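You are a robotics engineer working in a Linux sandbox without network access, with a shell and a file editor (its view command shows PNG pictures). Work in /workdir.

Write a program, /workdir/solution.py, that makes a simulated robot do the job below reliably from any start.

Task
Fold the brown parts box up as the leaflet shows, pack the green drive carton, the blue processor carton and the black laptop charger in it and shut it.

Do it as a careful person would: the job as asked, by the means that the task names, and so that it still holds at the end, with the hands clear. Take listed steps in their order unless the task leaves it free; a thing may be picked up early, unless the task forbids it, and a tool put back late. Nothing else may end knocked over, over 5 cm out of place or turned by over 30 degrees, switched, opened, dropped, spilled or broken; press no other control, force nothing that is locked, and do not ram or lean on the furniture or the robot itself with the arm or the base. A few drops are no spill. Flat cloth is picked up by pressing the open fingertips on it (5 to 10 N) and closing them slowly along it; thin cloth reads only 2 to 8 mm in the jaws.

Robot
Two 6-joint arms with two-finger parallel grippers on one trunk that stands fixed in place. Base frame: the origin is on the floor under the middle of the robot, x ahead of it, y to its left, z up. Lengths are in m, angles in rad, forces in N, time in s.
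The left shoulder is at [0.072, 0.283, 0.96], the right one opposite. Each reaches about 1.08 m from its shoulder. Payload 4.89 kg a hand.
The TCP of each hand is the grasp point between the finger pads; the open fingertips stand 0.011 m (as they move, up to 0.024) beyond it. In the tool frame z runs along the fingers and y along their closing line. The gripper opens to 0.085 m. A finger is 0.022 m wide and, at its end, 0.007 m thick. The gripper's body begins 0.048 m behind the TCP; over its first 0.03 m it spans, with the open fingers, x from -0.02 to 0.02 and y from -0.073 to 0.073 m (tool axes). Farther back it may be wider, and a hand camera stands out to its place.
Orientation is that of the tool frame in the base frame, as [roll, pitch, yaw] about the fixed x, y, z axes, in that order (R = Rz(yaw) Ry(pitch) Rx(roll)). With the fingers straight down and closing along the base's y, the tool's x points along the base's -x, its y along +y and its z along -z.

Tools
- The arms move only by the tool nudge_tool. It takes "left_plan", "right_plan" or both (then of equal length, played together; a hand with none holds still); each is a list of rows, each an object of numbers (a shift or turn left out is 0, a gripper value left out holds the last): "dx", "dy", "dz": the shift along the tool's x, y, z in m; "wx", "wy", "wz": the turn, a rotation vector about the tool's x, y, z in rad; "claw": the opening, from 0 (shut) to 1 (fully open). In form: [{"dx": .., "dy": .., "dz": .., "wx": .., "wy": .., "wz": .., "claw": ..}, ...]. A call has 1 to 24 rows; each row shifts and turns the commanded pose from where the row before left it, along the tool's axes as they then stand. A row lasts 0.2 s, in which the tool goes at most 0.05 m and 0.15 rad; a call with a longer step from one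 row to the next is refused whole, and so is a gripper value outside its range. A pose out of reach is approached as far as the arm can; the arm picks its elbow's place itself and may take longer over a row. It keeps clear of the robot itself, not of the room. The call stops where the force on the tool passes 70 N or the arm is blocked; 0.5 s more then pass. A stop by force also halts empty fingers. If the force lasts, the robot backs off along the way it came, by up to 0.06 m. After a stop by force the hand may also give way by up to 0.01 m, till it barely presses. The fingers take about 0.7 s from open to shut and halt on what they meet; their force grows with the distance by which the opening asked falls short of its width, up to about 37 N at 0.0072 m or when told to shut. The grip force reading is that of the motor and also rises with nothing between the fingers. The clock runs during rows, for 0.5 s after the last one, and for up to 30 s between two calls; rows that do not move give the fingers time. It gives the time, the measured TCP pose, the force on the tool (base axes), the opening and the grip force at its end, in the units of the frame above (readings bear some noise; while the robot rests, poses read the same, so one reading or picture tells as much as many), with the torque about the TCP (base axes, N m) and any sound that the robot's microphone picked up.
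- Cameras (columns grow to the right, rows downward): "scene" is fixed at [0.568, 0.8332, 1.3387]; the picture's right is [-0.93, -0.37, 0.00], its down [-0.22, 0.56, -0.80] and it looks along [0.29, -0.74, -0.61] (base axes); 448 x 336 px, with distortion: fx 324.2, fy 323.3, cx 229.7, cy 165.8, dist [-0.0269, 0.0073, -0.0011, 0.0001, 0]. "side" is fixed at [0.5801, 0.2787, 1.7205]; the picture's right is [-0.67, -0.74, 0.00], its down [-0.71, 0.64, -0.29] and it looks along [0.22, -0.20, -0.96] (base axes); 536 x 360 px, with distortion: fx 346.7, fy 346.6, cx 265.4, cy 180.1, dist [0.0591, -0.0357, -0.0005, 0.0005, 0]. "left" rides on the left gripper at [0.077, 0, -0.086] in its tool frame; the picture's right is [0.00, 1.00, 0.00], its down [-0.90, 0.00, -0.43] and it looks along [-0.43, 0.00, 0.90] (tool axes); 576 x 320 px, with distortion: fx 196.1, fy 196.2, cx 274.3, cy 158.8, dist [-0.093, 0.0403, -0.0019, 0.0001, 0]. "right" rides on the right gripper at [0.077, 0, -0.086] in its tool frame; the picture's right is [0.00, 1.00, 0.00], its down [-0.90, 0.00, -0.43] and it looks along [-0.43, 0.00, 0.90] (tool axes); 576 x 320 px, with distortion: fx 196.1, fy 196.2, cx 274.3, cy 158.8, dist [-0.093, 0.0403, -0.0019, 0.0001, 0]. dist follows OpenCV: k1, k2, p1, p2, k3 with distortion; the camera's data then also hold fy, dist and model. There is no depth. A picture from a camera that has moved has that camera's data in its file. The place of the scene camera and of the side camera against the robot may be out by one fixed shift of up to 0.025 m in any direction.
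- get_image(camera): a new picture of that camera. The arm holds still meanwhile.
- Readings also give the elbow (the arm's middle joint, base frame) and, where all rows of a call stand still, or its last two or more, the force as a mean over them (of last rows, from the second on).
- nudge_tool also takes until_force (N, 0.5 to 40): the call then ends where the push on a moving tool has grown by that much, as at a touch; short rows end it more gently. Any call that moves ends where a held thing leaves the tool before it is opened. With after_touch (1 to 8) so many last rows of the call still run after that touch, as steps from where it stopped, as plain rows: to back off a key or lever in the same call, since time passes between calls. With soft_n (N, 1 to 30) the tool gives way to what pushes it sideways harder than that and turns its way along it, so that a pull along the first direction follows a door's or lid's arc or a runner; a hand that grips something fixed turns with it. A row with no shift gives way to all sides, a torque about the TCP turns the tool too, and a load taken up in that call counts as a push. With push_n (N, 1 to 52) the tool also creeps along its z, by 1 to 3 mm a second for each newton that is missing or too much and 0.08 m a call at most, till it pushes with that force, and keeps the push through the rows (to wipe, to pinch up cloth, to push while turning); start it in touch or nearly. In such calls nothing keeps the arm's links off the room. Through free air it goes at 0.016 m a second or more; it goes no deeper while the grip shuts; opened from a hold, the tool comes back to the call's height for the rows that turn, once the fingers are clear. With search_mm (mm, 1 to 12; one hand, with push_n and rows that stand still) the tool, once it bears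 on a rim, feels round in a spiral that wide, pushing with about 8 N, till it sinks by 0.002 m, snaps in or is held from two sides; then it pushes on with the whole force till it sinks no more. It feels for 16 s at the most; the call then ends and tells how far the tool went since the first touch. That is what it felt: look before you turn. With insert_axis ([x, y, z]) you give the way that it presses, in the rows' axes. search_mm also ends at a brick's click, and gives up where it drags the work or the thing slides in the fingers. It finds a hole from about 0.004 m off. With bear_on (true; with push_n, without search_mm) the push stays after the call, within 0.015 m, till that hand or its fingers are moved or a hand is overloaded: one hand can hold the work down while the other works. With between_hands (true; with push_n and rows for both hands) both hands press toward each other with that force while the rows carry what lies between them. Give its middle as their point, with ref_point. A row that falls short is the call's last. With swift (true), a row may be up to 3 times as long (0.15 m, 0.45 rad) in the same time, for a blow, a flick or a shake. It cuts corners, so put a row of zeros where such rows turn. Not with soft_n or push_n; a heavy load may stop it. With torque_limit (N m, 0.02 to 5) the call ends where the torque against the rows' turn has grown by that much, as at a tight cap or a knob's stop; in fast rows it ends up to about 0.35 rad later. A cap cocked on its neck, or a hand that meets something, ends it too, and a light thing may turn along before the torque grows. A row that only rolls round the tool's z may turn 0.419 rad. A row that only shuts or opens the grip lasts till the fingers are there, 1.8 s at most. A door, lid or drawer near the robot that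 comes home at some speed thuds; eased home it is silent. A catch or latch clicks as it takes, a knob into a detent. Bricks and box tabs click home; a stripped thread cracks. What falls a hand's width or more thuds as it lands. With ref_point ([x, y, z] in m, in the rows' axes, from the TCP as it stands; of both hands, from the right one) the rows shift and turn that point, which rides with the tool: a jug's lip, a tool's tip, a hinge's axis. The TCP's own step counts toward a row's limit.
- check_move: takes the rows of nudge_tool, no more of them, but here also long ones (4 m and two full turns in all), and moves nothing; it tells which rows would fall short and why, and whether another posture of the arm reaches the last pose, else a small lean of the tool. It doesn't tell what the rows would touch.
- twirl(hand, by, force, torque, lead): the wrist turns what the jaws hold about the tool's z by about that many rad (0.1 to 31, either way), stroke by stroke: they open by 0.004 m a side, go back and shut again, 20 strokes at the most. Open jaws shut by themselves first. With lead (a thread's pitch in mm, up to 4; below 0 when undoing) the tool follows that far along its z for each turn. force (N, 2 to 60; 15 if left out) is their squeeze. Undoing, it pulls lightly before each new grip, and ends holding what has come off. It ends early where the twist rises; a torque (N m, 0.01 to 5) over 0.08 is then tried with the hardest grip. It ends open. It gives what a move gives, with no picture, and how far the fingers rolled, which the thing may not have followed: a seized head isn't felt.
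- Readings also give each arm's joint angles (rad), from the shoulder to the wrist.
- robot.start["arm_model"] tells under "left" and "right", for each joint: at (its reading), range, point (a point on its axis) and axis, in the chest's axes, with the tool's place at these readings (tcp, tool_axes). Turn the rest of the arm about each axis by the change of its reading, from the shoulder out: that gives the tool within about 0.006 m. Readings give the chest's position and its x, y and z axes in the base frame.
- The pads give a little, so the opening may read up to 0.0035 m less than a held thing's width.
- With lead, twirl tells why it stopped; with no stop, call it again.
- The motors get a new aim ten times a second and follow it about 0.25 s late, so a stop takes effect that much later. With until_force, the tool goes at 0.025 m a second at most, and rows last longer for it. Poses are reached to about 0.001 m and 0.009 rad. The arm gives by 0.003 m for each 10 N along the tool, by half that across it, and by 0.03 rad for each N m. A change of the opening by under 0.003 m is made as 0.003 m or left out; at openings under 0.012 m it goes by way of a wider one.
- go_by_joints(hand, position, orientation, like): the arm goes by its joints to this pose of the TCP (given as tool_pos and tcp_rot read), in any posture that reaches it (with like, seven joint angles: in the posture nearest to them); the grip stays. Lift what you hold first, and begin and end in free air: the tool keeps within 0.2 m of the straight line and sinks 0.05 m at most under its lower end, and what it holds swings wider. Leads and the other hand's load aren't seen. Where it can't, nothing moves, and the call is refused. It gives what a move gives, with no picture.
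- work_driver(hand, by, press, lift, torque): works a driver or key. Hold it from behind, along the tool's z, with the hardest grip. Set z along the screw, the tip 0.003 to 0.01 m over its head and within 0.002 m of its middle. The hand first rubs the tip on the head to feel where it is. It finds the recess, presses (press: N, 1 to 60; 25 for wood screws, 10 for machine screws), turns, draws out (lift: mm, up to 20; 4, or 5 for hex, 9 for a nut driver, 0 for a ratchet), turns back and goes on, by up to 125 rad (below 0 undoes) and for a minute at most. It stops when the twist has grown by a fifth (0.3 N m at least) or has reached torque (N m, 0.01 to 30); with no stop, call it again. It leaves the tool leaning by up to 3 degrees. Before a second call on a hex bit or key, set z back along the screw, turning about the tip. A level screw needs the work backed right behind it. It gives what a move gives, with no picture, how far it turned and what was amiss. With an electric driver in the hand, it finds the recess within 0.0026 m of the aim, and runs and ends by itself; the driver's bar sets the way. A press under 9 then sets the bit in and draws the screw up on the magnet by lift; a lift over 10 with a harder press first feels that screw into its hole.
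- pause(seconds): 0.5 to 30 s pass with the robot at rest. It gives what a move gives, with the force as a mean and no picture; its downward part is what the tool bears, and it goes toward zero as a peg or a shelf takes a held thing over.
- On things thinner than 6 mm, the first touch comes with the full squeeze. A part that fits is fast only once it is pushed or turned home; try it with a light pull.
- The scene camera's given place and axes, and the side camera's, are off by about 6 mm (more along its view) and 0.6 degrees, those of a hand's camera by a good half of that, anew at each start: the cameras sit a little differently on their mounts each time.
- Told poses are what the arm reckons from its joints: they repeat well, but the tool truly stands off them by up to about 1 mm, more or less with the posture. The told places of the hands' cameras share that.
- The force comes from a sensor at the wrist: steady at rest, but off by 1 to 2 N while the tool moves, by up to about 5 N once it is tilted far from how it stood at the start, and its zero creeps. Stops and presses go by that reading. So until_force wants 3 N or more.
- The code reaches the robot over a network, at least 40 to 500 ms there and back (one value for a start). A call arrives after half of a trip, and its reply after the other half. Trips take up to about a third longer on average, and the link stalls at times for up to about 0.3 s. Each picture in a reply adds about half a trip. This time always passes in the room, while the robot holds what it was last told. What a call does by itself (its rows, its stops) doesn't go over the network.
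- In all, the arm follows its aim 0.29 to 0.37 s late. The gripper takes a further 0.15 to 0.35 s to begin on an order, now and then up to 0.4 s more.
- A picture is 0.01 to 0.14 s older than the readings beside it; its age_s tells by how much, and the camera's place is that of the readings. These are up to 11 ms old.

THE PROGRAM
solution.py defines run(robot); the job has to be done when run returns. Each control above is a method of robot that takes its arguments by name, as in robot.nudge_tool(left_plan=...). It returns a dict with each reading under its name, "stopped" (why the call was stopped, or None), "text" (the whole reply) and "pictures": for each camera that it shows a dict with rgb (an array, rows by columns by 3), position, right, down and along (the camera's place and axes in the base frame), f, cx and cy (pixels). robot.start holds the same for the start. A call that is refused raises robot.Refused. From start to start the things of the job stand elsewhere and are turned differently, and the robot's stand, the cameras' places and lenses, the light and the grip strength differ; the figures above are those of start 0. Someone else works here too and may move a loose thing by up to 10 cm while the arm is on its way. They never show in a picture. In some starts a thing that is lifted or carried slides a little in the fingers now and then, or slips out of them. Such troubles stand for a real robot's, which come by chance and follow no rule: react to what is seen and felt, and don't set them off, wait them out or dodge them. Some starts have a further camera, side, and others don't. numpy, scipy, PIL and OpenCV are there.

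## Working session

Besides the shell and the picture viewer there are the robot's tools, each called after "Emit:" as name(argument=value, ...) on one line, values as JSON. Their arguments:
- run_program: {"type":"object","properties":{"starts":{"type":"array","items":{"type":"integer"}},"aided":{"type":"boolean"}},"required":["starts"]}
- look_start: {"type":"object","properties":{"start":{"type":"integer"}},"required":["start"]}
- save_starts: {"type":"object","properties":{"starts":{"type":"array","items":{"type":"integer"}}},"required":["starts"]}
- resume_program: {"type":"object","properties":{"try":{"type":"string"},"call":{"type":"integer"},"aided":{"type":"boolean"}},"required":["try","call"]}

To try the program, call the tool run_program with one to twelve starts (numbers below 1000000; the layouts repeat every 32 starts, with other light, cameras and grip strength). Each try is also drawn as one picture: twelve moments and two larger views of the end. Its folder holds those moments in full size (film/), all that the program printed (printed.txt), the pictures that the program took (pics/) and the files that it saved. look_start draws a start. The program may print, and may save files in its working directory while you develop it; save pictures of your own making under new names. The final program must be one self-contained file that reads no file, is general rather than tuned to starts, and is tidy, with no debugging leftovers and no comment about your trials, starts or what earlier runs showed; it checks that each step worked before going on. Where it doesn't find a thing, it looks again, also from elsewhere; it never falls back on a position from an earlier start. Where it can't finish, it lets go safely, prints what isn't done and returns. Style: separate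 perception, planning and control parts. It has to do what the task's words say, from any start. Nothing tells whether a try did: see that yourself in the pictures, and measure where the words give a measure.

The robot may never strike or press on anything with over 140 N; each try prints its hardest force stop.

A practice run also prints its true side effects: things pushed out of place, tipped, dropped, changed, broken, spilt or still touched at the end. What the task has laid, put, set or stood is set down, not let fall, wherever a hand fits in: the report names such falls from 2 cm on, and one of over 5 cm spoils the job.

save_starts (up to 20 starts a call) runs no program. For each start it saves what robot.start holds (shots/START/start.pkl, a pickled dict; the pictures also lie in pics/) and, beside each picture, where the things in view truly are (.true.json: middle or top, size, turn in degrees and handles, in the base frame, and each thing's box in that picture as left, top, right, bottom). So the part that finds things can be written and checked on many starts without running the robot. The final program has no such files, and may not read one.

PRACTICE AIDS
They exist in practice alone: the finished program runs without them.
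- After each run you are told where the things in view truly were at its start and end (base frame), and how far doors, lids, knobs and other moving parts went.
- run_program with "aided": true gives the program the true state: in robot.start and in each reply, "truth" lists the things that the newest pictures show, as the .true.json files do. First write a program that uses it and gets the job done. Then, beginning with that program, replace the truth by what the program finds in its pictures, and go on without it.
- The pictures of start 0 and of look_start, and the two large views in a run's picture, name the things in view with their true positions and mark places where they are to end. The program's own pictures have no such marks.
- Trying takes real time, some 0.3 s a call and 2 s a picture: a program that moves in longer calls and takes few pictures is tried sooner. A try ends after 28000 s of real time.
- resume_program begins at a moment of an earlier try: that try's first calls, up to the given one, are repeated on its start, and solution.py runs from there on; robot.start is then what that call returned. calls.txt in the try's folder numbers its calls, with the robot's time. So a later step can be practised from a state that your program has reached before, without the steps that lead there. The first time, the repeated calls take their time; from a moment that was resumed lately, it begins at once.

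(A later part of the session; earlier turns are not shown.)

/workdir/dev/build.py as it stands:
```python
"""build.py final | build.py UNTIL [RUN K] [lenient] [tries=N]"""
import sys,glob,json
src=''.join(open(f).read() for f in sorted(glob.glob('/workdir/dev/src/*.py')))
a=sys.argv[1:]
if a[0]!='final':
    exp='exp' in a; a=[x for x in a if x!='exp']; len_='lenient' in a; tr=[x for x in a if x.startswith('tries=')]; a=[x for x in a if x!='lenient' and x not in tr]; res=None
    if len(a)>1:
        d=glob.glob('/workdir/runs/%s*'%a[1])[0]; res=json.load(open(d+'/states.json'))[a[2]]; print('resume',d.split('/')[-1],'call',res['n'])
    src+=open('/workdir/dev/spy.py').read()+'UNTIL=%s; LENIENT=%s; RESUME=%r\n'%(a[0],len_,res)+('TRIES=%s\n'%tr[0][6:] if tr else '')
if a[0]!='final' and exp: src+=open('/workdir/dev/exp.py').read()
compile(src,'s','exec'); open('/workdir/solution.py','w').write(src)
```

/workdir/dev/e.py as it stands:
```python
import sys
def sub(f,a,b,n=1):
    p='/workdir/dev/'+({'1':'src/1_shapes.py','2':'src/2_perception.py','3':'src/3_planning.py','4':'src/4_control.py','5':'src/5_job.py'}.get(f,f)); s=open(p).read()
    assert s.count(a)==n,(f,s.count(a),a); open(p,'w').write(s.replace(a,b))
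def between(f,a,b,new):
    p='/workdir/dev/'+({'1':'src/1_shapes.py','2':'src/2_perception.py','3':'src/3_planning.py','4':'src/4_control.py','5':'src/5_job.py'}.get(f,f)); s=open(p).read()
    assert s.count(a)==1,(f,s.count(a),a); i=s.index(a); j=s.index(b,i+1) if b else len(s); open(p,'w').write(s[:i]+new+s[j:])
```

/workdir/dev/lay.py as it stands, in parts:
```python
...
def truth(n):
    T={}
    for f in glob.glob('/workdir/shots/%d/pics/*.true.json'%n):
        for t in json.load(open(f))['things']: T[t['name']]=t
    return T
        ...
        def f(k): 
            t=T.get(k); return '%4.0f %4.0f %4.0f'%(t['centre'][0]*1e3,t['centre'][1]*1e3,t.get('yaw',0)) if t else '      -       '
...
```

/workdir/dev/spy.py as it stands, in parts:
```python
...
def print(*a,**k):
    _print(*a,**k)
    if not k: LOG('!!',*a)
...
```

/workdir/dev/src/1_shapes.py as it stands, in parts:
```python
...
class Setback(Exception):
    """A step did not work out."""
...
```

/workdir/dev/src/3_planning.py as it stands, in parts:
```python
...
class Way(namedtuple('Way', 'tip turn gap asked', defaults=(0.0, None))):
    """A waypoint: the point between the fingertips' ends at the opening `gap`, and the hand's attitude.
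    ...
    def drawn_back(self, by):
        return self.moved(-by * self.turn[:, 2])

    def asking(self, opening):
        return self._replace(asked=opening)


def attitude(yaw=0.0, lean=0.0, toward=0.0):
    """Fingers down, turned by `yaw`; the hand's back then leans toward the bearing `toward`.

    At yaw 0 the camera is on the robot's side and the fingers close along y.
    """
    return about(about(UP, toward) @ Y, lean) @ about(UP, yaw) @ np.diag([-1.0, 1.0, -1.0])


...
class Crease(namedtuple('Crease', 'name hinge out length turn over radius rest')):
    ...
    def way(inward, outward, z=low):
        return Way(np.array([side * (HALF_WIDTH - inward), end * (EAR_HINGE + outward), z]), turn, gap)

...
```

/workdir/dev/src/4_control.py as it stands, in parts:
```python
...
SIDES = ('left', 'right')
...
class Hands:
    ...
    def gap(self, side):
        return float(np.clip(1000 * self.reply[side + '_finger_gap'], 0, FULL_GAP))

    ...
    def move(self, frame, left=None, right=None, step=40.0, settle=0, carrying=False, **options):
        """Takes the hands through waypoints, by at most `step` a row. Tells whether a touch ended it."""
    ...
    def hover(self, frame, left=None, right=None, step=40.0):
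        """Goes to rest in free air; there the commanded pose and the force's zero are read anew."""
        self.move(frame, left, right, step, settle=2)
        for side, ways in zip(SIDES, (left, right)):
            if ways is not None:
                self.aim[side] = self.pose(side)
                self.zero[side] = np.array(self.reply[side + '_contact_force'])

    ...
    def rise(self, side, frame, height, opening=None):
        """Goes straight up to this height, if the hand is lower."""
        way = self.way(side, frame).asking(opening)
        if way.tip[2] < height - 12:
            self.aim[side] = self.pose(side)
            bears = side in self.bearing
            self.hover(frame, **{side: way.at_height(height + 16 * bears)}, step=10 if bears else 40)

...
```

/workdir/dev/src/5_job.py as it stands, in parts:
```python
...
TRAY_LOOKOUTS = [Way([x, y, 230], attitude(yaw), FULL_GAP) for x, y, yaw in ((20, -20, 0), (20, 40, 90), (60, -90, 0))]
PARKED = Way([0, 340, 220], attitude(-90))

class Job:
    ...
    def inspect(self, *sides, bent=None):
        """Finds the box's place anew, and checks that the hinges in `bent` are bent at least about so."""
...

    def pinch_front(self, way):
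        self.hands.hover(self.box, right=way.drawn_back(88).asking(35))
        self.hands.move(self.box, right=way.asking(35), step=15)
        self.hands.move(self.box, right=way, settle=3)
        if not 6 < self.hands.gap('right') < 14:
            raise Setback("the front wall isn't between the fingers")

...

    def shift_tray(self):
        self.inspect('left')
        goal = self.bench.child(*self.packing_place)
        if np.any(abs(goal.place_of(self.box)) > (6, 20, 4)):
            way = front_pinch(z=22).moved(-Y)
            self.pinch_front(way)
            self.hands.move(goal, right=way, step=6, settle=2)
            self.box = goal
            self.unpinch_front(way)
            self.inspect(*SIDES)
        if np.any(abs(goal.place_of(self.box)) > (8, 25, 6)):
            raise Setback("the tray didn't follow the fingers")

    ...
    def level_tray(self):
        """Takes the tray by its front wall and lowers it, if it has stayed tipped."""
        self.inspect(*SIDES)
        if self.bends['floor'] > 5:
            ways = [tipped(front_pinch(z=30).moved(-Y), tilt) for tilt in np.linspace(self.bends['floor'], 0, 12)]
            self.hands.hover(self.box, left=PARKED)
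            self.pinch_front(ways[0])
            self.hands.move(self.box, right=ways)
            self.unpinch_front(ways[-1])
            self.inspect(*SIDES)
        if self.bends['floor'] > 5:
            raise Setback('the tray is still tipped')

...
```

```bash
cd /workdir/dev && cat > /tmp/ed.py <<'EOF'
from e import *
between('5',"    def pinch_front(self, way):","    def shift_tray(",'''    def pinch_front(self, side, way):
        self.hands.hover(self.box, **{side: way.drawn_back(88).asking(35)})
        self.hands.move(self.box, **{side: way.asking(35)}, step=15)
        self.hands.move(self.box, **{side: way}, settle=3)
        if not 6 < self.hands.gap(side) < 14:
            raise Setback("the front wall isn't between the fingers")

    def unpinch_front(self, side, way):
        self.hands.move(self.box, **{side: way.asking(30)}, settle=3)
        self.hands.move(self.box, **{side: way.drawn_back(88).asking(30)}, step=20)

''')
sub('5',"self.pinch_front(way)","self.pinch_front('right', way)")
sub('5',"self.unpinch_front(way)","self.unpinch_front('right', way)")
sub('5',"""            self.hands.hover(self.box, left=PARKED)
            self.pinch_front(ways[0])
            self.hands.move(self.box, right=ways)
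            self.unpinch_front(ways[-1])
            self.inspect(*SIDES)
""","""            self.hands.hover(self.box, left=Way([0, 100, 220], attitude()), right=PARKED['right'])
            self.pinch_front('left', ways[0])
            self.hands.move(self.box, left=ways)
            self.unpinch_front('left', ways[-1])
            self.hands.rise('left', self.box, 200)
            self.inspect(*SIDES)
""")
sub('5',"PARKED = Way([0, 340, 220], attitude(-90))","PARKED = {'left': Way([0, 340, 220], attitude(-90)), 'right': Way([-10, -280, 220], attitude(90))}")
sub('5',"left=PARKED)","left=PARKED['left'])")
EOF
PYTHONPATH=. python3 /tmp/ed.py; cd /workdir; python3 dev/build.py 22; cat dev/lay.py | head -30; python3 - <<'EOF'
import sys; sys.path.insert(0,'/workdir/dev')
from lay import truth
for n in range(32):
    T=truth(n); b=T['brown parts box']; f=T.get('dirty fan')
    s='%2d box %4.0f %4.0f %4.0f'%(n,b['centre'][0]*1e3,b['centre'][1]*1e3,b['yaw'])
    if f: s+=' corner %4.0f %4.0f'%(f['centre'][0]*1e3-80,f['centre'][1]*1e3-780)
    for k in ('green drive carton','blue processor carton','black laptop charger'):
        t=T[k]; s+=' %s %4.0f %4.0f %4.0f'%(k[:3],t['centre'][0]*1e3,t['centre'][1]*1e3,t['yaw'])
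    print(s)
EOF
```

```text
import json,glob,pickle,numpy as np
def truth(n):
    T={}
    for f in glob.glob('/workdir/shots/%d/pics/*.true.json'%n):
        for t in json.load(open(f))['things']: T[t['name']]=t
    return T
if __name__=='__main__':
    for n in range(32):
        T=truth(n); s=pickle.load(open('/workdir/shots/%d/start.pkl'%n,'rb'))
        def f(k): 
            t=T.get(k); return '%4.0f %4.0f %4.0f'%(t['centre'][0]*1e3,t['centre'][1]*1e3,t.get('yaw',0)) if t else '      -       '
        print('%2d'%n,'|'.join(f(k) for k in ('brown parts box','green drive carton','blue processor carton','black laptop charger','dirty fan','large case fan','leaflet')))
    print(s['arm_model']['right']); print(set(k for n in range(32) for k in truth(n) if 'brown' not in k))
 0 box  796  176   11 corner  580 -220 gre  782 -114  107 blu  646 -115   23 bla  927 -143 -114
 1 box  744  273  -20 gre  823  -26   39 blu  633   35  -87 bla  950  -28  105
 2 box  726  157   21 gre  800 -111   85 blu  644  -78 -178 bla  923  -61    0
 3 box  710  208   10 corner  580 -170 gre  714  -51  -19 blu  657 -142   90 bla  844  -49    5
 4 box  762  123   16 corner  580 -220 gre  718 -146   74 blu  632 -133   86 bla  902 -141 -174
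 5 box  770  124 -157 gre  811 -252   66 blu  674 -224  155 bla  956 -229   14
 6 box  832  158  -12 gre  858  -91  109 blu  676    3   85 bla  747  -88  -23
 7 box  744  159   32 gre  773 -107  114 blu  661 -112 -100 bla  871 -137  171
 8 box  759   95    4 gre  734 -165  125 blu  622 -131  -50 bla  900 -135   53
 9 box  754  135    5 corner  580 -220 gre  766 -129 -117 blu  646 -146 -104 bla  919 -127  103
10 box  802   76  -23 gre  795 -145  165 blu  683 -146 -179 bla  922 -133  -71
11 box  789  175   26 corner  580 -220 gre  812  -62   23 blu  642 -138 -156 bla  929  -95   86
12 box  732  151   -3 corner  580 -220 gre  796 -120 -140 blu  662 -150  156 bla  909 -170  -19
13 box  770  171  -38 corner  630 -170 gre  912  -74  -28 blu  672  -25  -38 bla  706 -123  149
14 box  803  161    6 corner  580 -220 gre  856 -132 -117 blu  647 -114   74 bla  959  -30 -175
15 box  789  116   12 gre  808 -161   83 blu  728 -162   92 bla  924 -169  103
16 box  819  166    8 corner  580 -220 gre  723 -124  -11 blu  714  -35   77 bla  899  -94  152
17 box  727  163   30 gre  617 -140  107 blu  712 -175   -3 bla  890 -151   95
18 box  778  172  -31 gre  780 -154 -140 blu  660  -46 -159 bla  962  -59  168
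19 box  778  209  -22 gre  941   29   91 blu  745 -108  172 bla  928  -93  -56
20 box  764  114   17 gre  689 -139  159 blu  908  -82   29 bla  904 -159    3
21 box  793  161   19 gre  781 -126  -12 blu  660 -139  172 bla  935 -133  -94
22 box  798   18    9 corner  630 -320 gre  859 -237   29 blu  740 -237  -58 bla  968 -248   83
23 box  763   67   -1 corner  630 -320 gre  858 -207 -179 blu  742 -229  -64 bla  962 -168    4
24 box  775  159  -19 corner  580 -220 gre  765 -142  -22 blu  653  -59 -117 bla  906 -122 -112
25 box  796  127   25 corner  580 -270 gre  966 -112  -86 blu  753 -178  -54 bla  884 -171  -21
26 box  765  128  -13 gre  825 -148  141 blu  699 -105   30 bla  995 -103  -61
27 box  753  123   -5 corner  580 -220 gre  817 -144   25 blu  704 -148   47 bla  941  -98   26
28 box  766  150   49 corner  580 -220 gre  832 -100  173 blu  659 -111  -19 bla  933 -162 -111
29 box  765   91  -18 corner  630 -270 gre  774 -182  -33 blu  668 -144 -174 bla  945 -206  -17
30 box  792  103   -1 gre  836 -160   72 blu  716 -152   17 bla  962  -99   86
31 box  779  168   17 gre  717  -64  -25 blu  670 -154    5 bla  886 -142  -15
```

Emit:
run_program(starts=[0,1,5,13,22,28], aided=true)

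```text
start 0: the program ran to its end; ended at 890 s after 414 calls; force stops 0; side effects: none; picture: runs/036_start0/film.png
truly, at the start (base frame, m): brown parts box middle [0.796, 0.176, 0.741], turned 11.0 degrees; green drive carton middle [0.782, -0.114, 0.749], turned 107.0 degrees; brown parts box inside top [0.796, 0.178, 0.743], turned 11.0 degrees; blue processor carton middle [0.646, -0.115, 0.75], turned 23.0 degrees; black laptop charger middle [0.927, -0.143, 0.753], turned -114.0 degrees; brown parts box left lid wing middle [0.654, 0.355, 0.741], turned to 0.0 degrees (shut 90.0, open 0.0); brown parts box left back ear middle [0.663, 0.254, 0.741], turned to 0.0 degrees (shut 90.0, open 0.0); large fan rotor middle [0.91, -0.38, 0.961], turned to 0.0 degrees (shut 0.0, open 360.0); large case fan middle [0.91, -0.38, 0.96], turned -90.0 degrees; brown parts box lid middle [0.759, 0.372, 0.741], turned to 0.0 degrees (shut 90.0, open 0.0); brown parts box left side middle [0.681, 0.154, 0.741], turned to 0.0 degrees (shut 90.0, open 0.0); brown parts box back wall middle [0.777, 0.277, 0.741], turned to -0.0 degrees (shut 90.0, open 0.0); brown parts box lid flap middle [0.742, 0.463, 0.741], turned to 0.0 degrees (shut 90.0, open 0.0); dirty fan middle [0.66, 0.56, 0.752], turned -90.0 degrees; brown parts box left front ear middle [0.701, 0.053, 0.741], turned to -0.0 degrees (shut 90.0, open 0.0); small fan rotor middle [0.91, -0.52, 0.961], turned to 0.0 degrees (shut 0.0, open 360.0)
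truly, at the end (base frame, m): brown parts box middle [0.638, 0.111, 0.741], turned -2.0 degrees; green drive carton middle [0.598, 0.115, 0.752], turned 88.0 degrees; brown parts box inside top [0.638, 0.112, 0.743], turned -2.0 degrees; blue processor carton middle [0.646, -0.115, 0.75], turned 23.0 degrees; black laptop charger middle [0.927, -0.143, 0.753], turned -114.0 degrees; brown parts box lid flap middle [0.644, 0.342, 0.865], turned to 81.1 degrees (shut 90.0, open 0.0); brown parts box wall top middle [0.636, 0.037, 0.793], turned to 80.5 degrees (shut 90.0, open 0.0); brown parts box right front ear middle [0.698, 0.036, 0.767], turned to 89.6 degrees (shut 90.0, open 0.0); brown parts box lid middle [0.643, 0.29, 0.808], turned to -0.4 degrees (shut 90.0, open 0.0); brown parts box right lid wing middle [0.73, 0.28, 0.826], turned to 88.2 degrees (shut 90.0, open 0.0); brown parts box left lid wing middle [0.555, 0.285, 0.826], turned to 88.9 degrees (shut 90.0, open 0.0); brown parts box front wall middle [0.636, 0.034, 0.767], turned to 89.5 degrees (shut 90.0, open 0.0); brown parts box inner wall middle [0.636, 0.041, 0.769], turned to 98.6 degrees (shut 90.0, open 0.0); dirty fan middle [0.66, 0.56, 0.752], turned -90.0 degrees; brown parts box right side middle [0.729, 0.108, 0.767], turned to 90.6 degrees (shut 90.0, open 0.0); brown parts box left front ear middle [0.574, 0.039, 0.767], turned to 89.6 degrees (shut 90.0, open 0.0)
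truly, parts that move: brown parts box left lid wing turns from 90 (shut) to 0 (open) degrees: 0 at the start, -6.8 to 148.7 on the way, 88.9 at the end; brown parts box left back ear turns from 90 (shut) to 0 (open) degrees: 0 at the start, -50.3 to 165 on the way, 89.1 at the end; large fan rotor turns from 0 (shut) to 360 (open) degrees: 0 at the start, 0 to 0 on the way, 0 at the end; brown parts box lid turns from 90 (shut) to 0 (open) degrees: 0 at the start, -1.1 to 0.1 on the way, -0.4 at the end; brown parts box left side turns from 90 (shut) to 0 (open) degrees: 0 at the start, -2.4 to 152.2 on the way, 90.5 at the end; brown parts box back wall turns from 90 (shut) to 0 (open) degrees: -0 at the start, -0 to 83 on the way, 32.9 at the end; brown parts box lid flap turns from 90 (shut) to 0 (open) degrees: 0 at the start, 0 to 136.3 on the way, 81.1 at the end; brown parts box left front ear turns from 90 (shut) to 0 (open) degrees: -0 at the start, -50.3 to 161.2 on the way, 89.6 at the end
Trying again, as the green drive carton isn't in view.
Trying again, as the green drive carton isn't in view.
STOPPED at 17 pack the green drive carton : the green drive carton isn't in view

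start 1: the program ran to its end; ended at 453 s after 182 calls; force stops 3, the hardest at 96 N; side effects: none; picture: runs/036_start1/film.png
truly, at the start (base frame, m): brown parts box middle [0.744, 0.273, 0.741], turned -20.0 degrees; green drive carton middle [0.823, -0.026, 0.749], turned 39.0 degrees; brown parts box inside top [0.745, 0.275, 0.743], turned -20.0 degrees; blue processor carton middle [0.633, 0.035, 0.75], turned -87.0 degrees; black laptop charger middle [0.95, -0.028, 0.753], turned 105.0 degrees; brown parts box left back ear middle [0.668, 0.408, 0.741], turned to 0.0 degrees (shut 90.0, open 0.0); brown parts box left side middle [0.634, 0.313, 0.741], turned to 0.0 degrees (shut 90.0, open 0.0); brown parts box back wall middle [0.779, 0.369, 0.741], turned to -0.0 degrees (shut 90.0, open 0.0); brown parts box left lid wing middle [0.712, 0.5, 0.741], turned to 0.0 degrees (shut 90.0, open 0.0); brown parts box lid middle [0.811, 0.461, 0.741], turned to 0.0 degrees (shut 90.0, open 0.0); brown parts box left front ear middle [0.599, 0.216, 0.741], turned to -0.0 degrees (shut 90.0, open 0.0); brown parts box front wall middle [0.71, 0.177, 0.741], turned to -0.0 degrees (shut 90.0, open 0.0); brown parts box right back ear middle [0.889, 0.329, 0.741], turned to 0.0 degrees (shut 90.0, open 0.0); brown parts box right side middle [0.854, 0.234, 0.741], turned to 0.0 degrees (shut 90.0, open 0.0); brown parts box wall top middle [0.7, 0.15, 0.741], turned to -0.0 degrees (shut 90.0, open 0.0); brown parts box right lid wing middle [0.913, 0.428, 0.741], turned to 0.0 degrees (shut 90.0, open 0.0)
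truly, at the end (base frame, m): brown parts box middle [0.663, 0.107, 0.741], turned -12.0 degrees; green drive carton middle [0.823, -0.026, 0.749], turned 39.0 degrees; brown parts box inside top [0.663, 0.108, 0.743], turned -12.0 degrees; blue processor carton middle [0.634, -0.016, 0.75], turned -88.0 degrees; black laptop charger middle [0.95, -0.028, 0.753], turned 105.0 degrees; brown parts box wall top middle [0.648, 0.035, 0.793], turned to 80.4 degrees (shut 90.0, open 0.0); brown parts box left lid wing middle [0.598, 0.321, 0.78], turned to 1.3 degrees (shut 90.0, open 0.0); brown parts box left back ear middle [0.616, 0.19, 0.767], turned to 91.6 degrees (shut 90.0, open 0.0); brown parts box inner wall middle [0.648, 0.039, 0.769], turned to 98.7 degrees (shut 90.0, open 0.0); brown parts box front wall middle [0.647, 0.032, 0.767], turned to 89.5 degrees (shut 90.0, open 0.0); brown parts box right front ear middle [0.708, 0.022, 0.766], turned to 89.6 degrees (shut 90.0, open 0.0); brown parts box left front ear middle [0.587, 0.047, 0.767], turned to 89.6 degrees (shut 90.0, open 0.0); brown parts box right side middle [0.752, 0.088, 0.767], turned to 91.1 degrees (shut 90.0, open 0.0); brown parts box left side middle [0.573, 0.125, 0.767], turned to 91.0 degrees (shut 90.0, open 0.0); brown parts box right back ear middle [0.739, 0.165, 0.766], turned to 91.9 degrees (shut 90.0, open 0.0); brown parts box back wall middle [0.683, 0.206, 0.75], turned to 19.0 degrees (shut 90.0, open 0.0)
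truly, parts that move: brown parts box left back ear turns from 90 (shut) to 0 (open) degrees: 0 at the start, -51.8 to 166 on the way, 91.6 at the end; brown parts box left side turns from 90 (shut) to 0 (open) degrees: 0 at the start, -2.5 to 152.6 on the way, 91 at the end; brown parts box back wall turns from 90 (shut) to 0 (open) degrees: -0 at the start, -0 to 62.1 on the way, 19 at the end; brown parts box left lid wing turns from 90 (shut) to 0 (open) degrees: 0 at the start, 0 to 2.3 on the way, 1.3 at the end; brown parts box lid turns from 90 (shut) to 0 (open) degrees: 0 at the start, -2.1 to 0 on the way, -2.1 at the end; brown parts box left front ear turns from 90 (shut) to 0 (open) degrees: -0 at the start, -51.8 to 162.2 on the way, 89.6 at the end; brown parts box front wall turns from 90 (shut) to 0 (open) degrees: -0 at the start, -0 to 91 on the way, 89.5 at the end; brown parts box right back ear turns from 90 (shut) to 0 (open) degrees: 0 at the start, -52.7 to 169.5 on the way, 91.9 at the end
Trying again, as stopped in row 14 (right hand): the force on the tool passed its limit at 70 N (the readings are from after the stop); the commanded pose is now the measured one.
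Trying again, as stopped in row 5 (left hand): the force on the tool passed its limit at 92 N (the readings are from after the stop); the commanded pose is now the measured one.
STOPPED at 12 raise the back wall : stopped in row 5 (left hand): the force on the tool passed its limit at 96 N (the readings are from after the stop); the commanded pose is now the measured one

start 5: the program ran to its end; ended at 384 s after 175 calls; force stops 0; side effects: none; picture: runs/036_start5/film.png
truly, at the start (base frame, m): brown parts box middle [0.77, 0.124, 0.741], turned -157.0 degrees; green drive carton middle [0.811, -0.252, 0.749], turned 66.0 degrees; brown parts box inside top [0.77, 0.122, 0.743], turned -157.0 degrees; blue processor carton middle [0.674, -0.224, 0.75], turned 155.0 degrees; black laptop charger middle [0.956, -0.229, 0.753], turned 14.0 degrees; brown parts box right front ear middle [0.622, 0.172, 0.741], turned to -0.0 degrees (shut 90.0, open 0.0); brown parts box right side middle [0.662, 0.078, 0.741], turned to 0.0 degrees (shut 90.0, open 0.0); brown parts box front wall middle [0.73, 0.218, 0.741], turned to -0.0 degrees (shut 90.0, open 0.0); brown parts box wall top middle [0.718, 0.244, 0.741], turned to -0.0 degrees (shut 90.0, open 0.0); brown parts box inner wall middle [0.707, 0.271, 0.741], turned to -0.0 degrees (shut 90.0, open 0.0); brown parts box right back ear middle [0.702, -0.016, 0.741], turned to 0.0 degrees (shut 90.0, open 0.0); large fan rotor middle [0.91, -0.48, 0.961], turned to 0.0 degrees (shut 0.0, open 360.0); large case fan middle [0.91, -0.48, 0.96], turned -90.0 degrees; brown parts box back wall middle [0.81, 0.03, 0.741], turned to -0.0 degrees (shut 90.0, open 0.0); brown parts box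 right lid wing middle [0.751, -0.104, 0.741], turned to 0.0 degrees (shut 90.0, open 0.0); brown parts box left front ear middle [0.837, 0.264, 0.741], turned to -0.0 degrees (shut 90.0, open 0.0)
truly, at the end (base frame, m): brown parts box middle [0.631, 0.093, 0.742], turned -1.0 degrees; green drive carton middle [0.811, -0.252, 0.749], turned 66.0 degrees; brown parts box inside top [0.631, 0.095, 0.743], turned -1.0 degrees; blue processor carton middle [0.674, -0.224, 0.75], turned 155.0 degrees; black laptop charger middle [0.956, -0.229, 0.753], turned 14.0 degrees; brown parts box left front ear middle [0.566, 0.021, 0.769], turned to 89.4 degrees (shut 90.0, open 0.0); brown parts box left back ear middle [0.568, 0.167, 0.769], turned to 90.8 degrees (shut 90.0, open 0.0); brown parts box right back ear middle [0.697, 0.164, 0.768], turned to 90.8 degrees (shut 90.0, open 0.0); brown parts box back wall middle [0.633, 0.195, 0.742], turned to -0.0 degrees (shut 90.0, open 0.0); brown parts box inner wall middle [0.628, -0.067, 0.742], turned to -0.0 degrees (shut 90.0, open 0.0); brown parts box wall top middle [0.629, -0.038, 0.742], turned to -0.0 degrees (shut 90.0, open 0.0); brown parts box front wall middle [0.629, -0.009, 0.742], turned to 0.0 degrees (shut 90.0, open 0.0); brown parts box left side middle [0.538, 0.095, 0.767], turned to 85.4 degrees (shut 90.0, open 0.0); brown parts box right side middle [0.724, 0.091, 0.767], turned to 87.8 degrees (shut 90.0, open 0.0); brown parts box lid middle [0.635, 0.292, 0.741], turned to 0.0 degrees (shut 90.0, open 0.0); brown parts box right front ear middle [0.693, 0.019, 0.768], turned to 90.7 degrees (shut 90.0, open 0.0)
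truly, parts that move: brown parts box right front ear turns from 90 (shut) to 0 (open) degrees: -0 at the start, -56.8 to 165.4 on the way, 90.7 at the end; brown parts box right side turns from 90 (shut) to 0 (open) degrees: 0 at the start, 0 to 154.1 on the way, 87.8 at the end; brown parts box front wall turns from 90 (shut) to 0 (open) degrees: -0 at the start, -0.1 to -0 on the way, 0 at the end; brown parts box wall top turns from 90 (shut) to 0 (open) degrees: -0 at the start, -0 to -0 on the way, -0 at the end; brown parts box inner wall turns from 90 (shut) to 0 (open) degrees: -0 at the start, -0 to -0 on the way, -0 at the end; brown parts box right back ear turns from 90 (shut) to 0 (open) degrees: 0 at the start, -56.8 to 166.7 on the way, 90.8 at the end; large fan rotor turns from 0 (shut) to 360 (open) degrees: 0 at the start, 0 to 0 on the way, 0 at the end; brown parts box back wall turns from 90 (shut) to 0 (open) degrees: -0 at the start, -0 to -0 on the way, -0 at the end
Trying again, as the right hand cannot reach there.
Trying again, as the right hand cannot reach there.
STOPPED at 8 raise the front wall : the right hand cannot reach there

start 13: the program ran to its end; ended at 470 s after 198 calls; force stops 2, the hardest at 71 N; side effects: none; picture: runs/036_start13/film.png
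truly, at the start (base frame, m): brown parts box middle [0.77, 0.171, 0.741], turned -38.0 degrees; green drive carton middle [0.912, -0.074, 0.749], turned -28.0 degrees; brown parts box inside top [0.771, 0.173, 0.743], turned -38.0 degrees; blue processor carton middle [0.672, -0.025, 0.75], turned -38.0 degrees; black laptop charger middle [0.706, -0.123, 0.753], turned 149.0 degrees; brown parts box left back ear middle [0.739, 0.323, 0.741], turned to 0.0 degrees (shut 90.0, open 0.0); brown parts box left lid wing middle [0.809, 0.397, 0.741], turned to 0.0 degrees (shut 90.0, open 0.0); large fan rotor middle [0.96, -0.33, 0.961], turned to 0.0 degrees (shut 0.0, open 360.0); large case fan middle [0.96, -0.33, 0.96], turned -90.0 degrees; brown parts box left side middle [0.677, 0.243, 0.741], turned to 0.0 degrees (shut 90.0, open 0.0); brown parts box inner wall middle [0.673, 0.045, 0.741], turned to -0.0 degrees (shut 90.0, open 0.0); brown parts box wall top middle [0.69, 0.067, 0.741], turned to -0.0 degrees (shut 90.0, open 0.0); brown parts box right front ear middle [0.801, 0.019, 0.741], turned to -0.0 degrees (shut 90.0, open 0.0); brown parts box back wall middle [0.832, 0.253, 0.741], turned to -0.0 degrees (shut 90.0, open 0.0); dirty fan middle [0.71, 0.61, 0.752], turned -90.0 degrees; brown parts box lid middle [0.892, 0.33, 0.741], turned to 0.0 degrees (shut 90.0, open 0.0)
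truly, at the end (base frame, m): brown parts box middle [0.684, 0.223, 0.742], turned 2.0 degrees; green drive carton middle [0.912, -0.074, 0.749], turned -28.0 degrees; brown parts box inside top [0.684, 0.225, 0.743], turned 2.0 degrees; blue processor carton middle [0.672, -0.025, 0.75], turned -38.0 degrees; black laptop charger middle [0.706, -0.123, 0.753], turned 149.0 degrees; brown parts box inner wall middle [0.687, 0.138, 0.807], turned to 34.0 degrees (shut 90.0, open 0.0); brown parts box wall top middle [0.688, 0.119, 0.787], turned to 48.2 degrees (shut 90.0, open 0.0); brown parts box front wall middle [0.688, 0.132, 0.763], turned to 55.3 degrees (shut 90.0, open 0.0); brown parts box right front ear middle [0.76, 0.154, 0.776], turned to 92.2 degrees (shut 90.0, open 0.0); brown parts box left front ear middle [0.625, 0.147, 0.767], turned to 87.8 degrees (shut 90.0, open 0.0); brown parts box left back ear middle [0.619, 0.294, 0.767], turned to 90.4 degrees (shut 90.0, open 0.0); brown parts box right back ear middle [0.755, 0.299, 0.775], turned to 89.5 degrees (shut 90.0, open 0.0); brown parts box left side middle [0.593, 0.22, 0.767], turned to 90.3 degrees (shut 90.0, open 0.0); brown parts box back wall middle [0.681, 0.326, 0.741], turned to -0.0 degrees (shut 90.0, open 0.0); brown parts box right side middle [0.785, 0.227, 0.766], turned to 69.3 degrees (shut 90.0, open 0.0); brown parts box lid middle [0.677, 0.422, 0.741], turned to -0.0 degrees (shut 90.0, open 0.0)
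truly, parts that move: brown parts box left back ear turns from 90 (shut) to 0 (open) degrees: 0 at the start, -45.5 to 166.6 on the way, 90.4 at the end; brown parts box left lid wing turns from 90 (shut) to 0 (open) degrees: 0 at the start, 0 to 0.1 on the way, 0.1 at the end; large fan rotor turns from 0 (shut) to 360 (open) degrees: 0 at the start, 0 to 0 on the way, 0 at the end; brown parts box left side turns from 90 (shut) to 0 (open) degrees: 0 at the start, -1.3 to 150.9 on the way, 90.3 at the end; brown parts box inner wall turns from 90 (shut) to 0 (open) degrees: -0 at the start, -0 to 65.8 on the way, 34 at the end; brown parts box wall top turns from 90 (shut) to 0 (open) degrees: -0 at the start, -0 to 92.8 on the way, 48.2 at the end; brown parts box right front ear turns from 90 (shut) to 0 (open) degrees: -0 at the start, -58.5 to 159.6 on the way, 92.2 at the end; brown parts box back wall turns from 90 (shut) to 0 (open) degrees: -0 at the start, -0 to 0.2 on the way, -0 at the end
Trying again, as stopped in row 2 (right hand): the force on the tool passed its limit at 71 N (the readings are from after the stop); the commanded pose is now the measured one.
Trying again, as stopped in row 2 (right hand): the force on the tool passed its limit at 70 N (the readings are from after the stop); the commanded pose is now the measured one.
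STOPPED at 10 lock the front wall's tabs : the tabs haven't clicked in

start 22: the program ran to its end; ended at 284 s after 119 calls; force stops 0; side effects: none; picture: runs/036_start22/film.png
truly, at the start (base frame, m): brown parts box middle [0.798, 0.018, 0.741], turned 9.0 degrees; green drive carton middle [0.859, -0.237, 0.749], turned 29.0 degrees; brown parts box inside top [0.797, 0.019, 0.743], turned 9.0 degrees; blue processor carton middle [0.74, -0.237, 0.75], turned -58.0 degrees; black laptop charger middle [0.968, -0.248, 0.753], turned 83.0 degrees; brown parts box left lid wing middle [0.661, 0.201, 0.741], turned to 0.0 degrees (shut 90.0, open 0.0); brown parts box left back ear middle [0.666, 0.1, 0.741], turned to 0.0 degrees (shut 90.0, open 0.0); brown parts box left side middle [0.682, 0.0, 0.741], turned to 0.0 degrees (shut 90.0, open 0.0); brown parts box lid middle [0.767, 0.215, 0.741], turned to 0.0 degrees (shut 90.0, open 0.0); brown parts box lid flap middle [0.752, 0.306, 0.741], turned to 0.0 degrees (shut 90.0, open 0.0); brown parts box back wall middle [0.782, 0.119, 0.741], turned to -0.0 degrees (shut 90.0, open 0.0); dirty fan middle [0.71, 0.46, 0.752], turned -90.0 degrees; brown parts box left front ear middle [0.698, -0.102, 0.741], turned to -0.0 degrees (shut 90.0, open 0.0)
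truly, at the end (base frame, m): brown parts box middle [0.683, 0.093, 0.742], turned 1.0 degrees; green drive carton middle [0.859, -0.237, 0.749], turned 29.0 degrees; brown parts box inside top [0.683, 0.094, 0.743], turned 1.0 degrees; blue processor carton middle [0.74, -0.237, 0.75], turned -58.0 degrees; black laptop charger middle [0.968, -0.248, 0.753], turned 83.0 degrees; brown parts box left front ear middle [0.619, 0.017, 0.771], turned to 88.7 degrees (shut 90.0, open 0.0); brown parts box left back ear middle [0.615, 0.164, 0.771], turned to 90.3 degrees (shut 90.0, open 0.0); brown parts box right back ear middle [0.746, 0.167, 0.768], turned to 91.1 degrees (shut 90.0, open 0.0); brown parts box back wall middle [0.681, 0.195, 0.742], turned to 0.0 degrees (shut 90.0, open 0.0); brown parts box inner wall middle [0.687, -0.067, 0.742], turned to -0.0 degrees (shut 90.0, open 0.0); brown parts box wall top middle [0.687, -0.038, 0.742], turned to -0.0 degrees (shut 90.0, open 0.0); brown parts box front wall middle [0.686, -0.01, 0.742], turned to 0.0 degrees (shut 90.0, open 0.0); brown parts box left side middle [0.588, 0.09, 0.767], turned to 82.4 degrees (shut 90.0, open 0.0); brown parts box lid middle [0.678, 0.292, 0.742], turned to -0.0 degrees (shut 90.0, open 0.0); brown parts box right side middle [0.776, 0.095, 0.767], turned to 87.0 degrees (shut 90.0, open 0.0); brown parts box right front ear middle [0.749, 0.021, 0.769], turned to 90.0 degrees (shut 90.0, open 0.0)
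truly, parts that move: brown parts box left lid wing turns from 90 (shut) to 0 (open) degrees: 0 at the start, 0 to 0.1 on the way, 0 at the end; brown parts box left back ear turns from 90 (shut) to 0 (open) degrees: 0 at the start, -43.7 to 165.7 on the way, 90.3 at the end; brown parts box left side turns from 90 (shut) to 0 (open) degrees: 0 at the start, -2.2 to 150.4 on the way, 82.4 at the end; brown parts box lid turns from 90 (shut) to 0 (open) degrees: 0 at the start, 0 to 0 on the way, -0 at the end; brown parts box lid flap turns from 90 (shut) to 0 (open) degrees: 0 at the start, 0 to 0 on the way, 0 at the end; brown parts box back wall turns from 90 (shut) to 0 (open) degrees: -0 at the start, -0 to -0 on the way, 0 at the end; brown parts box left front ear turns from 90 (shut) to 0 (open) degrees: -0 at the start, -43.7 to 163.7 on the way, 88.7 at the end; brown parts box wall top turns from 90 (shut) to 0 (open) degrees: -0 at the start, -0 to -0 on the way, -0 at the end
Trying again, as the right hand cannot reach there.
Trying again, as the right hand cannot reach there.
STOPPED at 8 raise the front wall : the right hand cannot reach there

start 28: the program ran to its end; ended at 963 s after 475 calls; force stops 0; side effects: none; picture: runs/036_start28/film.png
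truly, at the start (base frame, m): brown parts box middle [0.766, 0.15, 0.741], turned 49.0 degrees; green drive carton middle [0.832, -0.1, 0.749], turned 173.0 degrees; brown parts box inside top [0.764, 0.151, 0.743], turned 49.0 degrees; blue processor carton middle [0.659, -0.111, 0.75], turned -19.0 degrees; black laptop charger middle [0.933, -0.162, 0.753], turned -111.0 degrees; brown parts box lid flap middle [0.546, 0.342, 0.741], turned to -0.0 degrees (shut 90.0, open 0.0); brown parts box lid middle [0.616, 0.281, 0.741], turned to -0.0 degrees (shut 90.0, open 0.0); brown parts box left lid wing middle [0.543, 0.203, 0.741], turned to 0.0 degrees (shut 90.0, open 0.0); brown parts box right lid wing middle [0.683, 0.363, 0.741], turned to 0.0 degrees (shut 90.0, open 0.0); brown parts box back wall middle [0.689, 0.217, 0.741], turned to -0.0 degrees (shut 90.0, open 0.0); brown parts box left back ear middle [0.612, 0.129, 0.741], turned to 0.0 degrees (shut 90.0, open 0.0); brown parts box right back ear middle [0.766, 0.305, 0.741], turned to 0.0 degrees (shut 90.0, open 0.0); large fan rotor middle [0.91, -0.38, 0.961], turned to 0.0 degrees (shut 0.0, open 360.0); large case fan middle [0.91, -0.38, 0.96], turned -90.0 degrees; dirty fan middle [0.66, 0.56, 0.752], turned -90.0 degrees; brown parts box left side middle [0.689, 0.061, 0.741], turned to 0.0 degrees (shut 90.0, open 0.0)
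truly, at the end (base frame, m): brown parts box middle [0.634, 0.112, 0.741], turned -1.0 degrees; green drive carton middle [0.755, -0.132, 0.749], turned 173.0 degrees; brown parts box inside top [0.634, 0.114, 0.743], turned -1.0 degrees; blue processor carton middle [0.659, -0.111, 0.75], turned -19.0 degrees; black laptop charger middle [0.933, -0.162, 0.753], turned -111.0 degrees; brown parts box lid flap middle [0.639, 0.346, 0.863], turned to 81.4 degrees (shut 90.0, open 0.0); brown parts box lid middle [0.638, 0.293, 0.806], turned to -0.6 degrees (shut 90.0, open 0.0); brown parts box wall top middle [0.633, 0.039, 0.793], turned to 79.4 degrees (shut 90.0, open 0.0); brown parts box right lid wing middle [0.726, 0.284, 0.824], turned to 87.4 degrees (shut 90.0, open 0.0); brown parts box left lid wing middle [0.55, 0.288, 0.824], turned to 88.5 degrees (shut 90.0, open 0.0); brown parts box right front ear middle [0.695, 0.038, 0.767], turned to 89.6 degrees (shut 90.0, open 0.0); brown parts box front wall middle [0.633, 0.036, 0.767], turned to 89.6 degrees (shut 90.0, open 0.0); brown parts box inner wall middle [0.633, 0.043, 0.769], turned to 99.7 degrees (shut 90.0, open 0.0); dirty fan middle [0.66, 0.56, 0.752], turned -90.0 degrees; brown parts box left front ear middle [0.571, 0.04, 0.767], turned to 89.6 degrees (shut 90.0, open 0.0); brown parts box right side middle [0.726, 0.111, 0.767], turned to 90.5 degrees (shut 90.0, open 0.0)
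truly, parts that move: brown parts box lid flap turns from 90 (shut) to 0 (open) degrees: -0 at the start, -0 to 136.8 on the way, 81.4 at the end; brown parts box lid turns from 90 (shut) to 0 (open) degrees: -0 at the start, -1.1 to 0.1 on the way, -0.6 at the end; brown parts box left lid wing turns from 90 (shut) to 0 (open) degrees: 0 at the start, -7 to 148.1 on the way, 88.5 at the end; brown parts box right lid wing turns from 90 (shut) to 0 (open) degrees: 0 at the start, 0 to 146.4 on the way, 87.4 at the end; brown parts box back wall turns from 90 (shut) to 0 (open) degrees: -0 at the start, -0 to 81.4 on the way, 32.1 at the end; brown parts box left back ear turns from 90 (shut) to 0 (open) degrees: 0 at the start, -49.2 to 163.7 on the way, 87.7 at the end; brown parts box right back ear turns from 90 (shut) to 0 (open) degrees: 0 at the start, -51.7 to 167.5 on the way, 97.4 at the end; large fan rotor turns from 0 (shut) to 360 (open) degrees: 0 at the start, 0 to 0 on the way, 0 at the end
Trying again, as the blank doesn't follow the fingers.
Trying again, as the right hand cannot reach there.
Trying again, as the right hand cannot reach there.
STOPPED at 17 pack the green drive carton : the right hand cannot reach there
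```

```bash
cd /workdir; sed -n '/== 17/,$p' runs/036_start0/log.txt | cut -c1-200 | head -40; echo; sed -n '/== 17/,$p' runs/036_start28/log.txt | cut -c1-220 | head -40
```

```text
== 17 pack the green drive carton (t=745) bench [581.0 -219.0 739.9 -0.1] box [639.2 111.1 739.9 -1.6]
#335 pack:387 L[-0.1 339.7 221.4] box[-1 -1 1 -0 0] 
#336 look_from:54 R[77.8 -218.5 240.4]g85.3 
   find green q [0.78] [-0.0 0.3 -0.4]
   find blue q [0.42] NONE
   find black q [0.68] [1.3 -2.5 1.6]
#338 fetch:411 R[86.1 -178.0 170.5][1.2 -0.8 0.0] 
#339 look_from:54 R[148.5 -220.8 88.0] 
   find green q [0.95] [1.0 1.3 0.6]
#341 fetch:414 R[150.2 -221.9 48.6] 
#342 fetch:415 R[151.1 -221.6 18.7] stopped in row 8 (right hand): touch ies on the row's line, as far along as t
#344 fetch:418 R[151.1 -221.6 18.5][-1.5 -0.8 7.6] 
#345 fetch:419 R[124.1 -221.6 18.6][2.8 0.5 7.1] green[122 -221 9 109 0] 
#346 fetch:420 R[123.3 -221.6 96.6] 
#347 fetch:421 R[86.7 -177.2 169.5] 
#348 search_bench:108 R[86.6 -178.3 200.2] 
#349 look_from:54 R[77.8 -217.2 239.8]g85.3 
   find green q [0.65] [1.3 0.5 -0.9]
   find blue q [0.42] NONE
   find black q [0.69] [0.8 -1.5 2.1]
#352 look_from:54 R[122.3 -222.4 85.5]g60.3 
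   find green q [0.37] NONE
#354 look_from:54 R[104.8 -169.5 112.4]g60.3 
   find green q [0.75] [1.3 -0.5 -0.4]
#356 grip:447 R[120.0 -222.2 68.3]g60.3 
#357 grip:448 R[121.4 -222.0 9.7]g60.3 
#358 grip:450 R[121.4 -222.2 6.0]g39.6/8N 
#359 carry:458 R[-42.2 1.8 78.1]g39.6/7N green[-42 3 81 90 0] 
#361 set_down:465 R[-42.2 1.7 13.5][-0.4 1.4 0.8]g39.6/8N green[-42 2 12 91 0] stopped in row 15 (right hand): touch ies on the row's line, as far along as 
#362 set_down:469 R[-41.1 1.7 14.7]g47.2 
#363 set_down:470 R[-41.9 2.7 99.2]g47.2 
#364 search_tray:115 R[-41.8 2.6 200.4]g47.2 
#365 look_from:54 R[20.2 -19.3 229.6]g85.3 
   find green q [0.13] NONE
#367 look_from:54 R[20.4 39.6 229.6]g85.3 
   find green q [0.58] NONE
#369 look_from:54 R[59.6 -89.6 230.3]g85.3 
   find green q [-0.18] NONE
#371 look_from:54 R[78.0 -218.3 239.8]g85.3 
   find green q [0.77] [-20.9 -3.4 -0.9]

== 17 pack the green drive carton (t=931) bench [581.2 -219.7 740.2 -0.1] box [635.7 112.9 740.2 -1.1]
#459 pack:387 L[0.3 340.0 220.3] box[-2 -1 1 0 0] 
#460 look_from:54 R[79.3 -221.6 239.5][-1.3 0.7 -0.5]g85.3 
   find green q [0.77] [-2.0 -0.1 -1.4]
   find blue q [0.38] NONE
   find black q [0.70] [1.6 0.0 -0.9]
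#462 fetch:411 R[89.3 -180.9 169.7][1.2 -1.1 0.3] 
#463 look_from:54 R[202.4 -209.3 87.9] 
   find green q [0.94] [0.1 -1.2 0.6]
#465 fetch:414 R[200.0 -207.3 47.8][-0.4 1.3 0.1] 
#466 fetch:415 R[200.6 -207.6 18.9][0.8 -1.8 -0.3] stopped in row 8 (right hand): touch ies on the row's line, as far along as t
#467 fetch:418 R[200.5 -207.6 18.9][-0.5 -2.1 4.3] 
#469 fetch:419 R[125.7 -241.1 18.9][3.7 -0.2 7.3] green[125 -243 9 174 0] 
#470 fetch:420 R[124.4 -241.6 96.2][0.7 -1.4 -1.0] 
#471 fetch:421 R[89.4 -180.8 170.0] 
#472 search_bench:108 R[89.4 -180.8 199.9] 
#473 look_from:54 R[84.5 -198.9 222.3]g85.3 right hand out of reach, approached as far as the arm can: row 9 (row 9: joint 6 at its en
!! Trying again, as the right hand cannot reach there.
#474 look_from:54 L[0.1 330.3 232.2]g85.3 right hand out of reach, approached as far as the arm can: row 1 (row 1: joint 6 at its en
!! Trying again, as the right hand cannot reach there.
#475 look_from:54  right hand out of reach, approached as far as the arm can: row 1 (row 1: joint 6 at its en
!! STOPPED at 17 pack the green drive carton : the right hand cannot reach there
```

```bash
cd /workdir && sed -n '/== 11/,$p' runs/036_start1/log.txt | cut -c1-220 | head -30; echo;  sed -n '/== 8/,$p' runs/036_start5/log.txt | cut -c1-260 | head -10; echo; sed -n '/== 8/,$p' runs/036_start22/log.txt | cut -c1-260 | head -8; grep -h "== 2 " runs/036*/log.txt
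```

```text
== 11 draw the tray toward the things (t=345) bench [578.3 -118.6 739.9 -0.4] box [636.2 271.3 739.9 -1.2]
#138 inspect:89 L[-11.3 32.5 127.0] box[-1 -1 2 0 0] 
#139 look_from:54 L[0.4 200.3 220.2]g85.1 
   fit moved [-0.9 -0.4 0.1] true [-0.2 -0.9 0.1] sup 1.00 ns=93 fs=91 front=90 0.1s
#141 pinch_front:325 R[0.5 -72.8 110.8]g34.7 
#142 pinch_front:326 R[-0.3 -73.2 23.7]g34.7 
#143 pinch_front:327 R[-0.3 -73.2 22.5]g9.5/21N box[-0 0 2 0 0] 
#144 shift_tray:341 R[4.3 -214.8 22.7][0.8 0.9 -0.7]g9.5/21N box[3 -141 2 1 0] blue[1 -247 10 -89 0] 
#145 shift_tray:341 R[6.0 -244.8 22.6]g9.5/21N box[5 -171 2 1 0] blue[2 -277 10 -89 0] 
#146 unpinch_front:332 L[0.6 372.6 220.1]g85.1 R[-0.4 -72.9 23.4]g30.5 iw=99 box[-1 -0 2 0 0] 
#147 unpinch_front:333 R[-0.3 -72.8 111.6]g30.5 
#148 inspect:89 R[-0.9 -72.8 124.7]g30.5 
#149 look_from:54 L[0.0 199.9 220.4]g85.1 R[-0.1 -109.9 200.4]g85.1 
   fit moved [0.1 1.3 -0.5] true [-0.7 -1.3 0.8] sup 0.91 ns=92 fs=91 front=86 0.2s
== 12 raise the back wall (t=378) bench [578.3 -118.6 739.9 -0.4] box [637.7 100.3 739.9 -0.8]
#152 hold_tray:247 R[-0.6 -4.6 107.9][0.6 -1.1 0.4] 
#153 hold_tray:247 R[-0.8 -4.6 22.9] 
#154 hold_tray:247 R[-0.1 -5.7 8.2] 
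#155 hold_tray:247 R[-0.1 -5.5 6.4][-1.1 -4.5 36.2] 
#156 raise_back:353 L[-116.4 111.4 -22.2][0.5 1.6 0.7] 
#157 raise_back:354 L[-81.2 110.5 -24.9][-7.0 2.1 0.0] bw=3 
#158 raise_back:355 L[-80.0 100.9 15.5] R[2.0 -5.5 7.7][0.7 -1.2 1.4] bw=62 Lw=2 box[3 -6 2 1 0] blue[-2 -116 10 -87 0] stopped in row 14 (right hand): the force on the tool passed its limit at 70 N (the readin
!! Trying again, as stopped in row 14 (right hand): the force on the tool passed its limit at 70 N (the readings are from after the stop); the commanded pose is now the measured one.
#159 let_go:49 L[-82.7 101.8 118.7][-5.1 0.4 -15.4] R[8.2 -3.9 28.6][8.0 0.9 39.7] bw=60 box[17 2 30 -9 22] 
#160 let_go:49 L[-79.8 101.3 125.0][5.4 -0.3 15.3] R[3.8 -3.6 119.6] bw=19 box[21 6 2 -11 0] 
#161 look_from:54 L[0.8 199.6 228.3][4.9 -1.7 14.8]g85.1 R[0.3 -109.3 199.9][-1.2 1.6 0.8]g85.1 lid=-2 
   fit moved [22.4 7.7 -10.8] true [-0.9 -1.8 -0.4] sup 0.58 ns=91 fs=92 front=80 0.4s
   fit moved [0.6 0.7 0.7] true [-0.4 -1.5 0.4] sup 0.63 ns=92 fs=91 front=84 0.3s
#164 hold_tray:247 L[-58.9 184.2 228.4]g85.1 R[-0.3 -5.6 107.4][1.5 -1.5 -0.1] box[-0 -2 2 0 0] 
#165 hold_tray:247 R[0.6 -6.1 22.9][1.6 -0.3 -0.3] 

== 8 raise the front wall (t=366) bench [581.0 -318.7 740.3 0.1] box [633.7 93.6 740.3 -1.1]
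#170 raise_front:277 R[-105.7 -164.2 99.0][1.4 -0.7 -1.2]g24.9 
#171 raise_front:277 R[-124.4 -164.1 69.9][1.1 -1.3 -1.7]g24.9 right hand out of reach, approached as far as the arm can: row 5 (row 5: joint 4 at its en
!! Trying again, as the right hand cannot reach there.
#172 let_go:49 L[-12.7 32.2 124.7][-0.6 -0.8 -0.9] box[-3 -1 2 0 0] 
#173 let_go:49 R[-124.4 -164.1 125.3][0.9 -1.4 -2.2]g24.9 
#174 look_from:54 L[-9.5 88.0 161.3]g85.1 R[-97.7 -154.9 147.4][-1.2 1.5 -0.2]g85.1 right hand out of reach, approached as far as the arm can: row 7 (row 7: joint 6 at its en
!! Trying again, as the right hand cannot reach there.
#175 look_from:54 R[-95.8 -156.6 147.5][-1.2 1.9 -0.2]g85.1 right hand out of reach, approached as far as the arm can: row 1 (row 1: joint 6 at its en
!! STOPPED at 8 raise the front wall : the right hand cannot reach there

== 8 raise the front wall (t=265) bench [630.3 -320.7 739.8 -0.1] box [685.8 91.6 739.8 1.6]
#114 raise_front:277 R[-106.2 -165.1 99.7][0.5 0.5 5.9]g24.9 
#115 raise_front:277 R[-119.3 -165.9 13.7][1.3 0.8 6.6]g24.9 right hand out of reach, approached as far as the arm can: row 6 (row 6: joint 4 at its en
!! Trying again, as the right hand cannot reach there.
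#116 let_go:49 L[-12.4 33.9 125.8] box[-3 1 2 -1 0] 
#117 let_go:49 R[-118.6 -165.8 125.0][2.2 0.5 6.1]g24.9 
#118 look_from:54 L[-9.2 95.4 165.9][1.6 0.1 0.6]g85.3 R[-88.8 -155.4 150.6][2.2 -0.6 -4.3]g85.3 right hand out of reach, approached as far as the arm can: row 8 (row 8: joint 6 at its en
!! Trying again, as the right hand cannot reach there.
== 2 fold up the near side wall (t=212) bench [581.0 -219.0 739.9 -0.1] box [643.2 158.4 739.9 0.8]
== 2 fold up the near side wall (t=56) bench [578.3 -118.6 739.9 -0.4] box [640.2 269.7 739.9 -1.3]
== 2 fold up the near side wall (t=73) bench [629.6 -170.5 739.9 -0.1] box [687.0 218.4 739.9 -0.2]
== 2 fold up the near side wall (t=73) bench [630.3 -320.7 739.8 -0.1] box [689.7 91.0 739.8 0.1]
== 2 fold up the near side wall (t=391) bench [581.2 -219.7 740.2 -0.1] box [646.0 160.0 740.2 0.7]
== 2 fold up the near side wall (t=176) bench [581.0 -318.7 740.3 0.1] box [636.5 93.4 740.3 -1.3]
```

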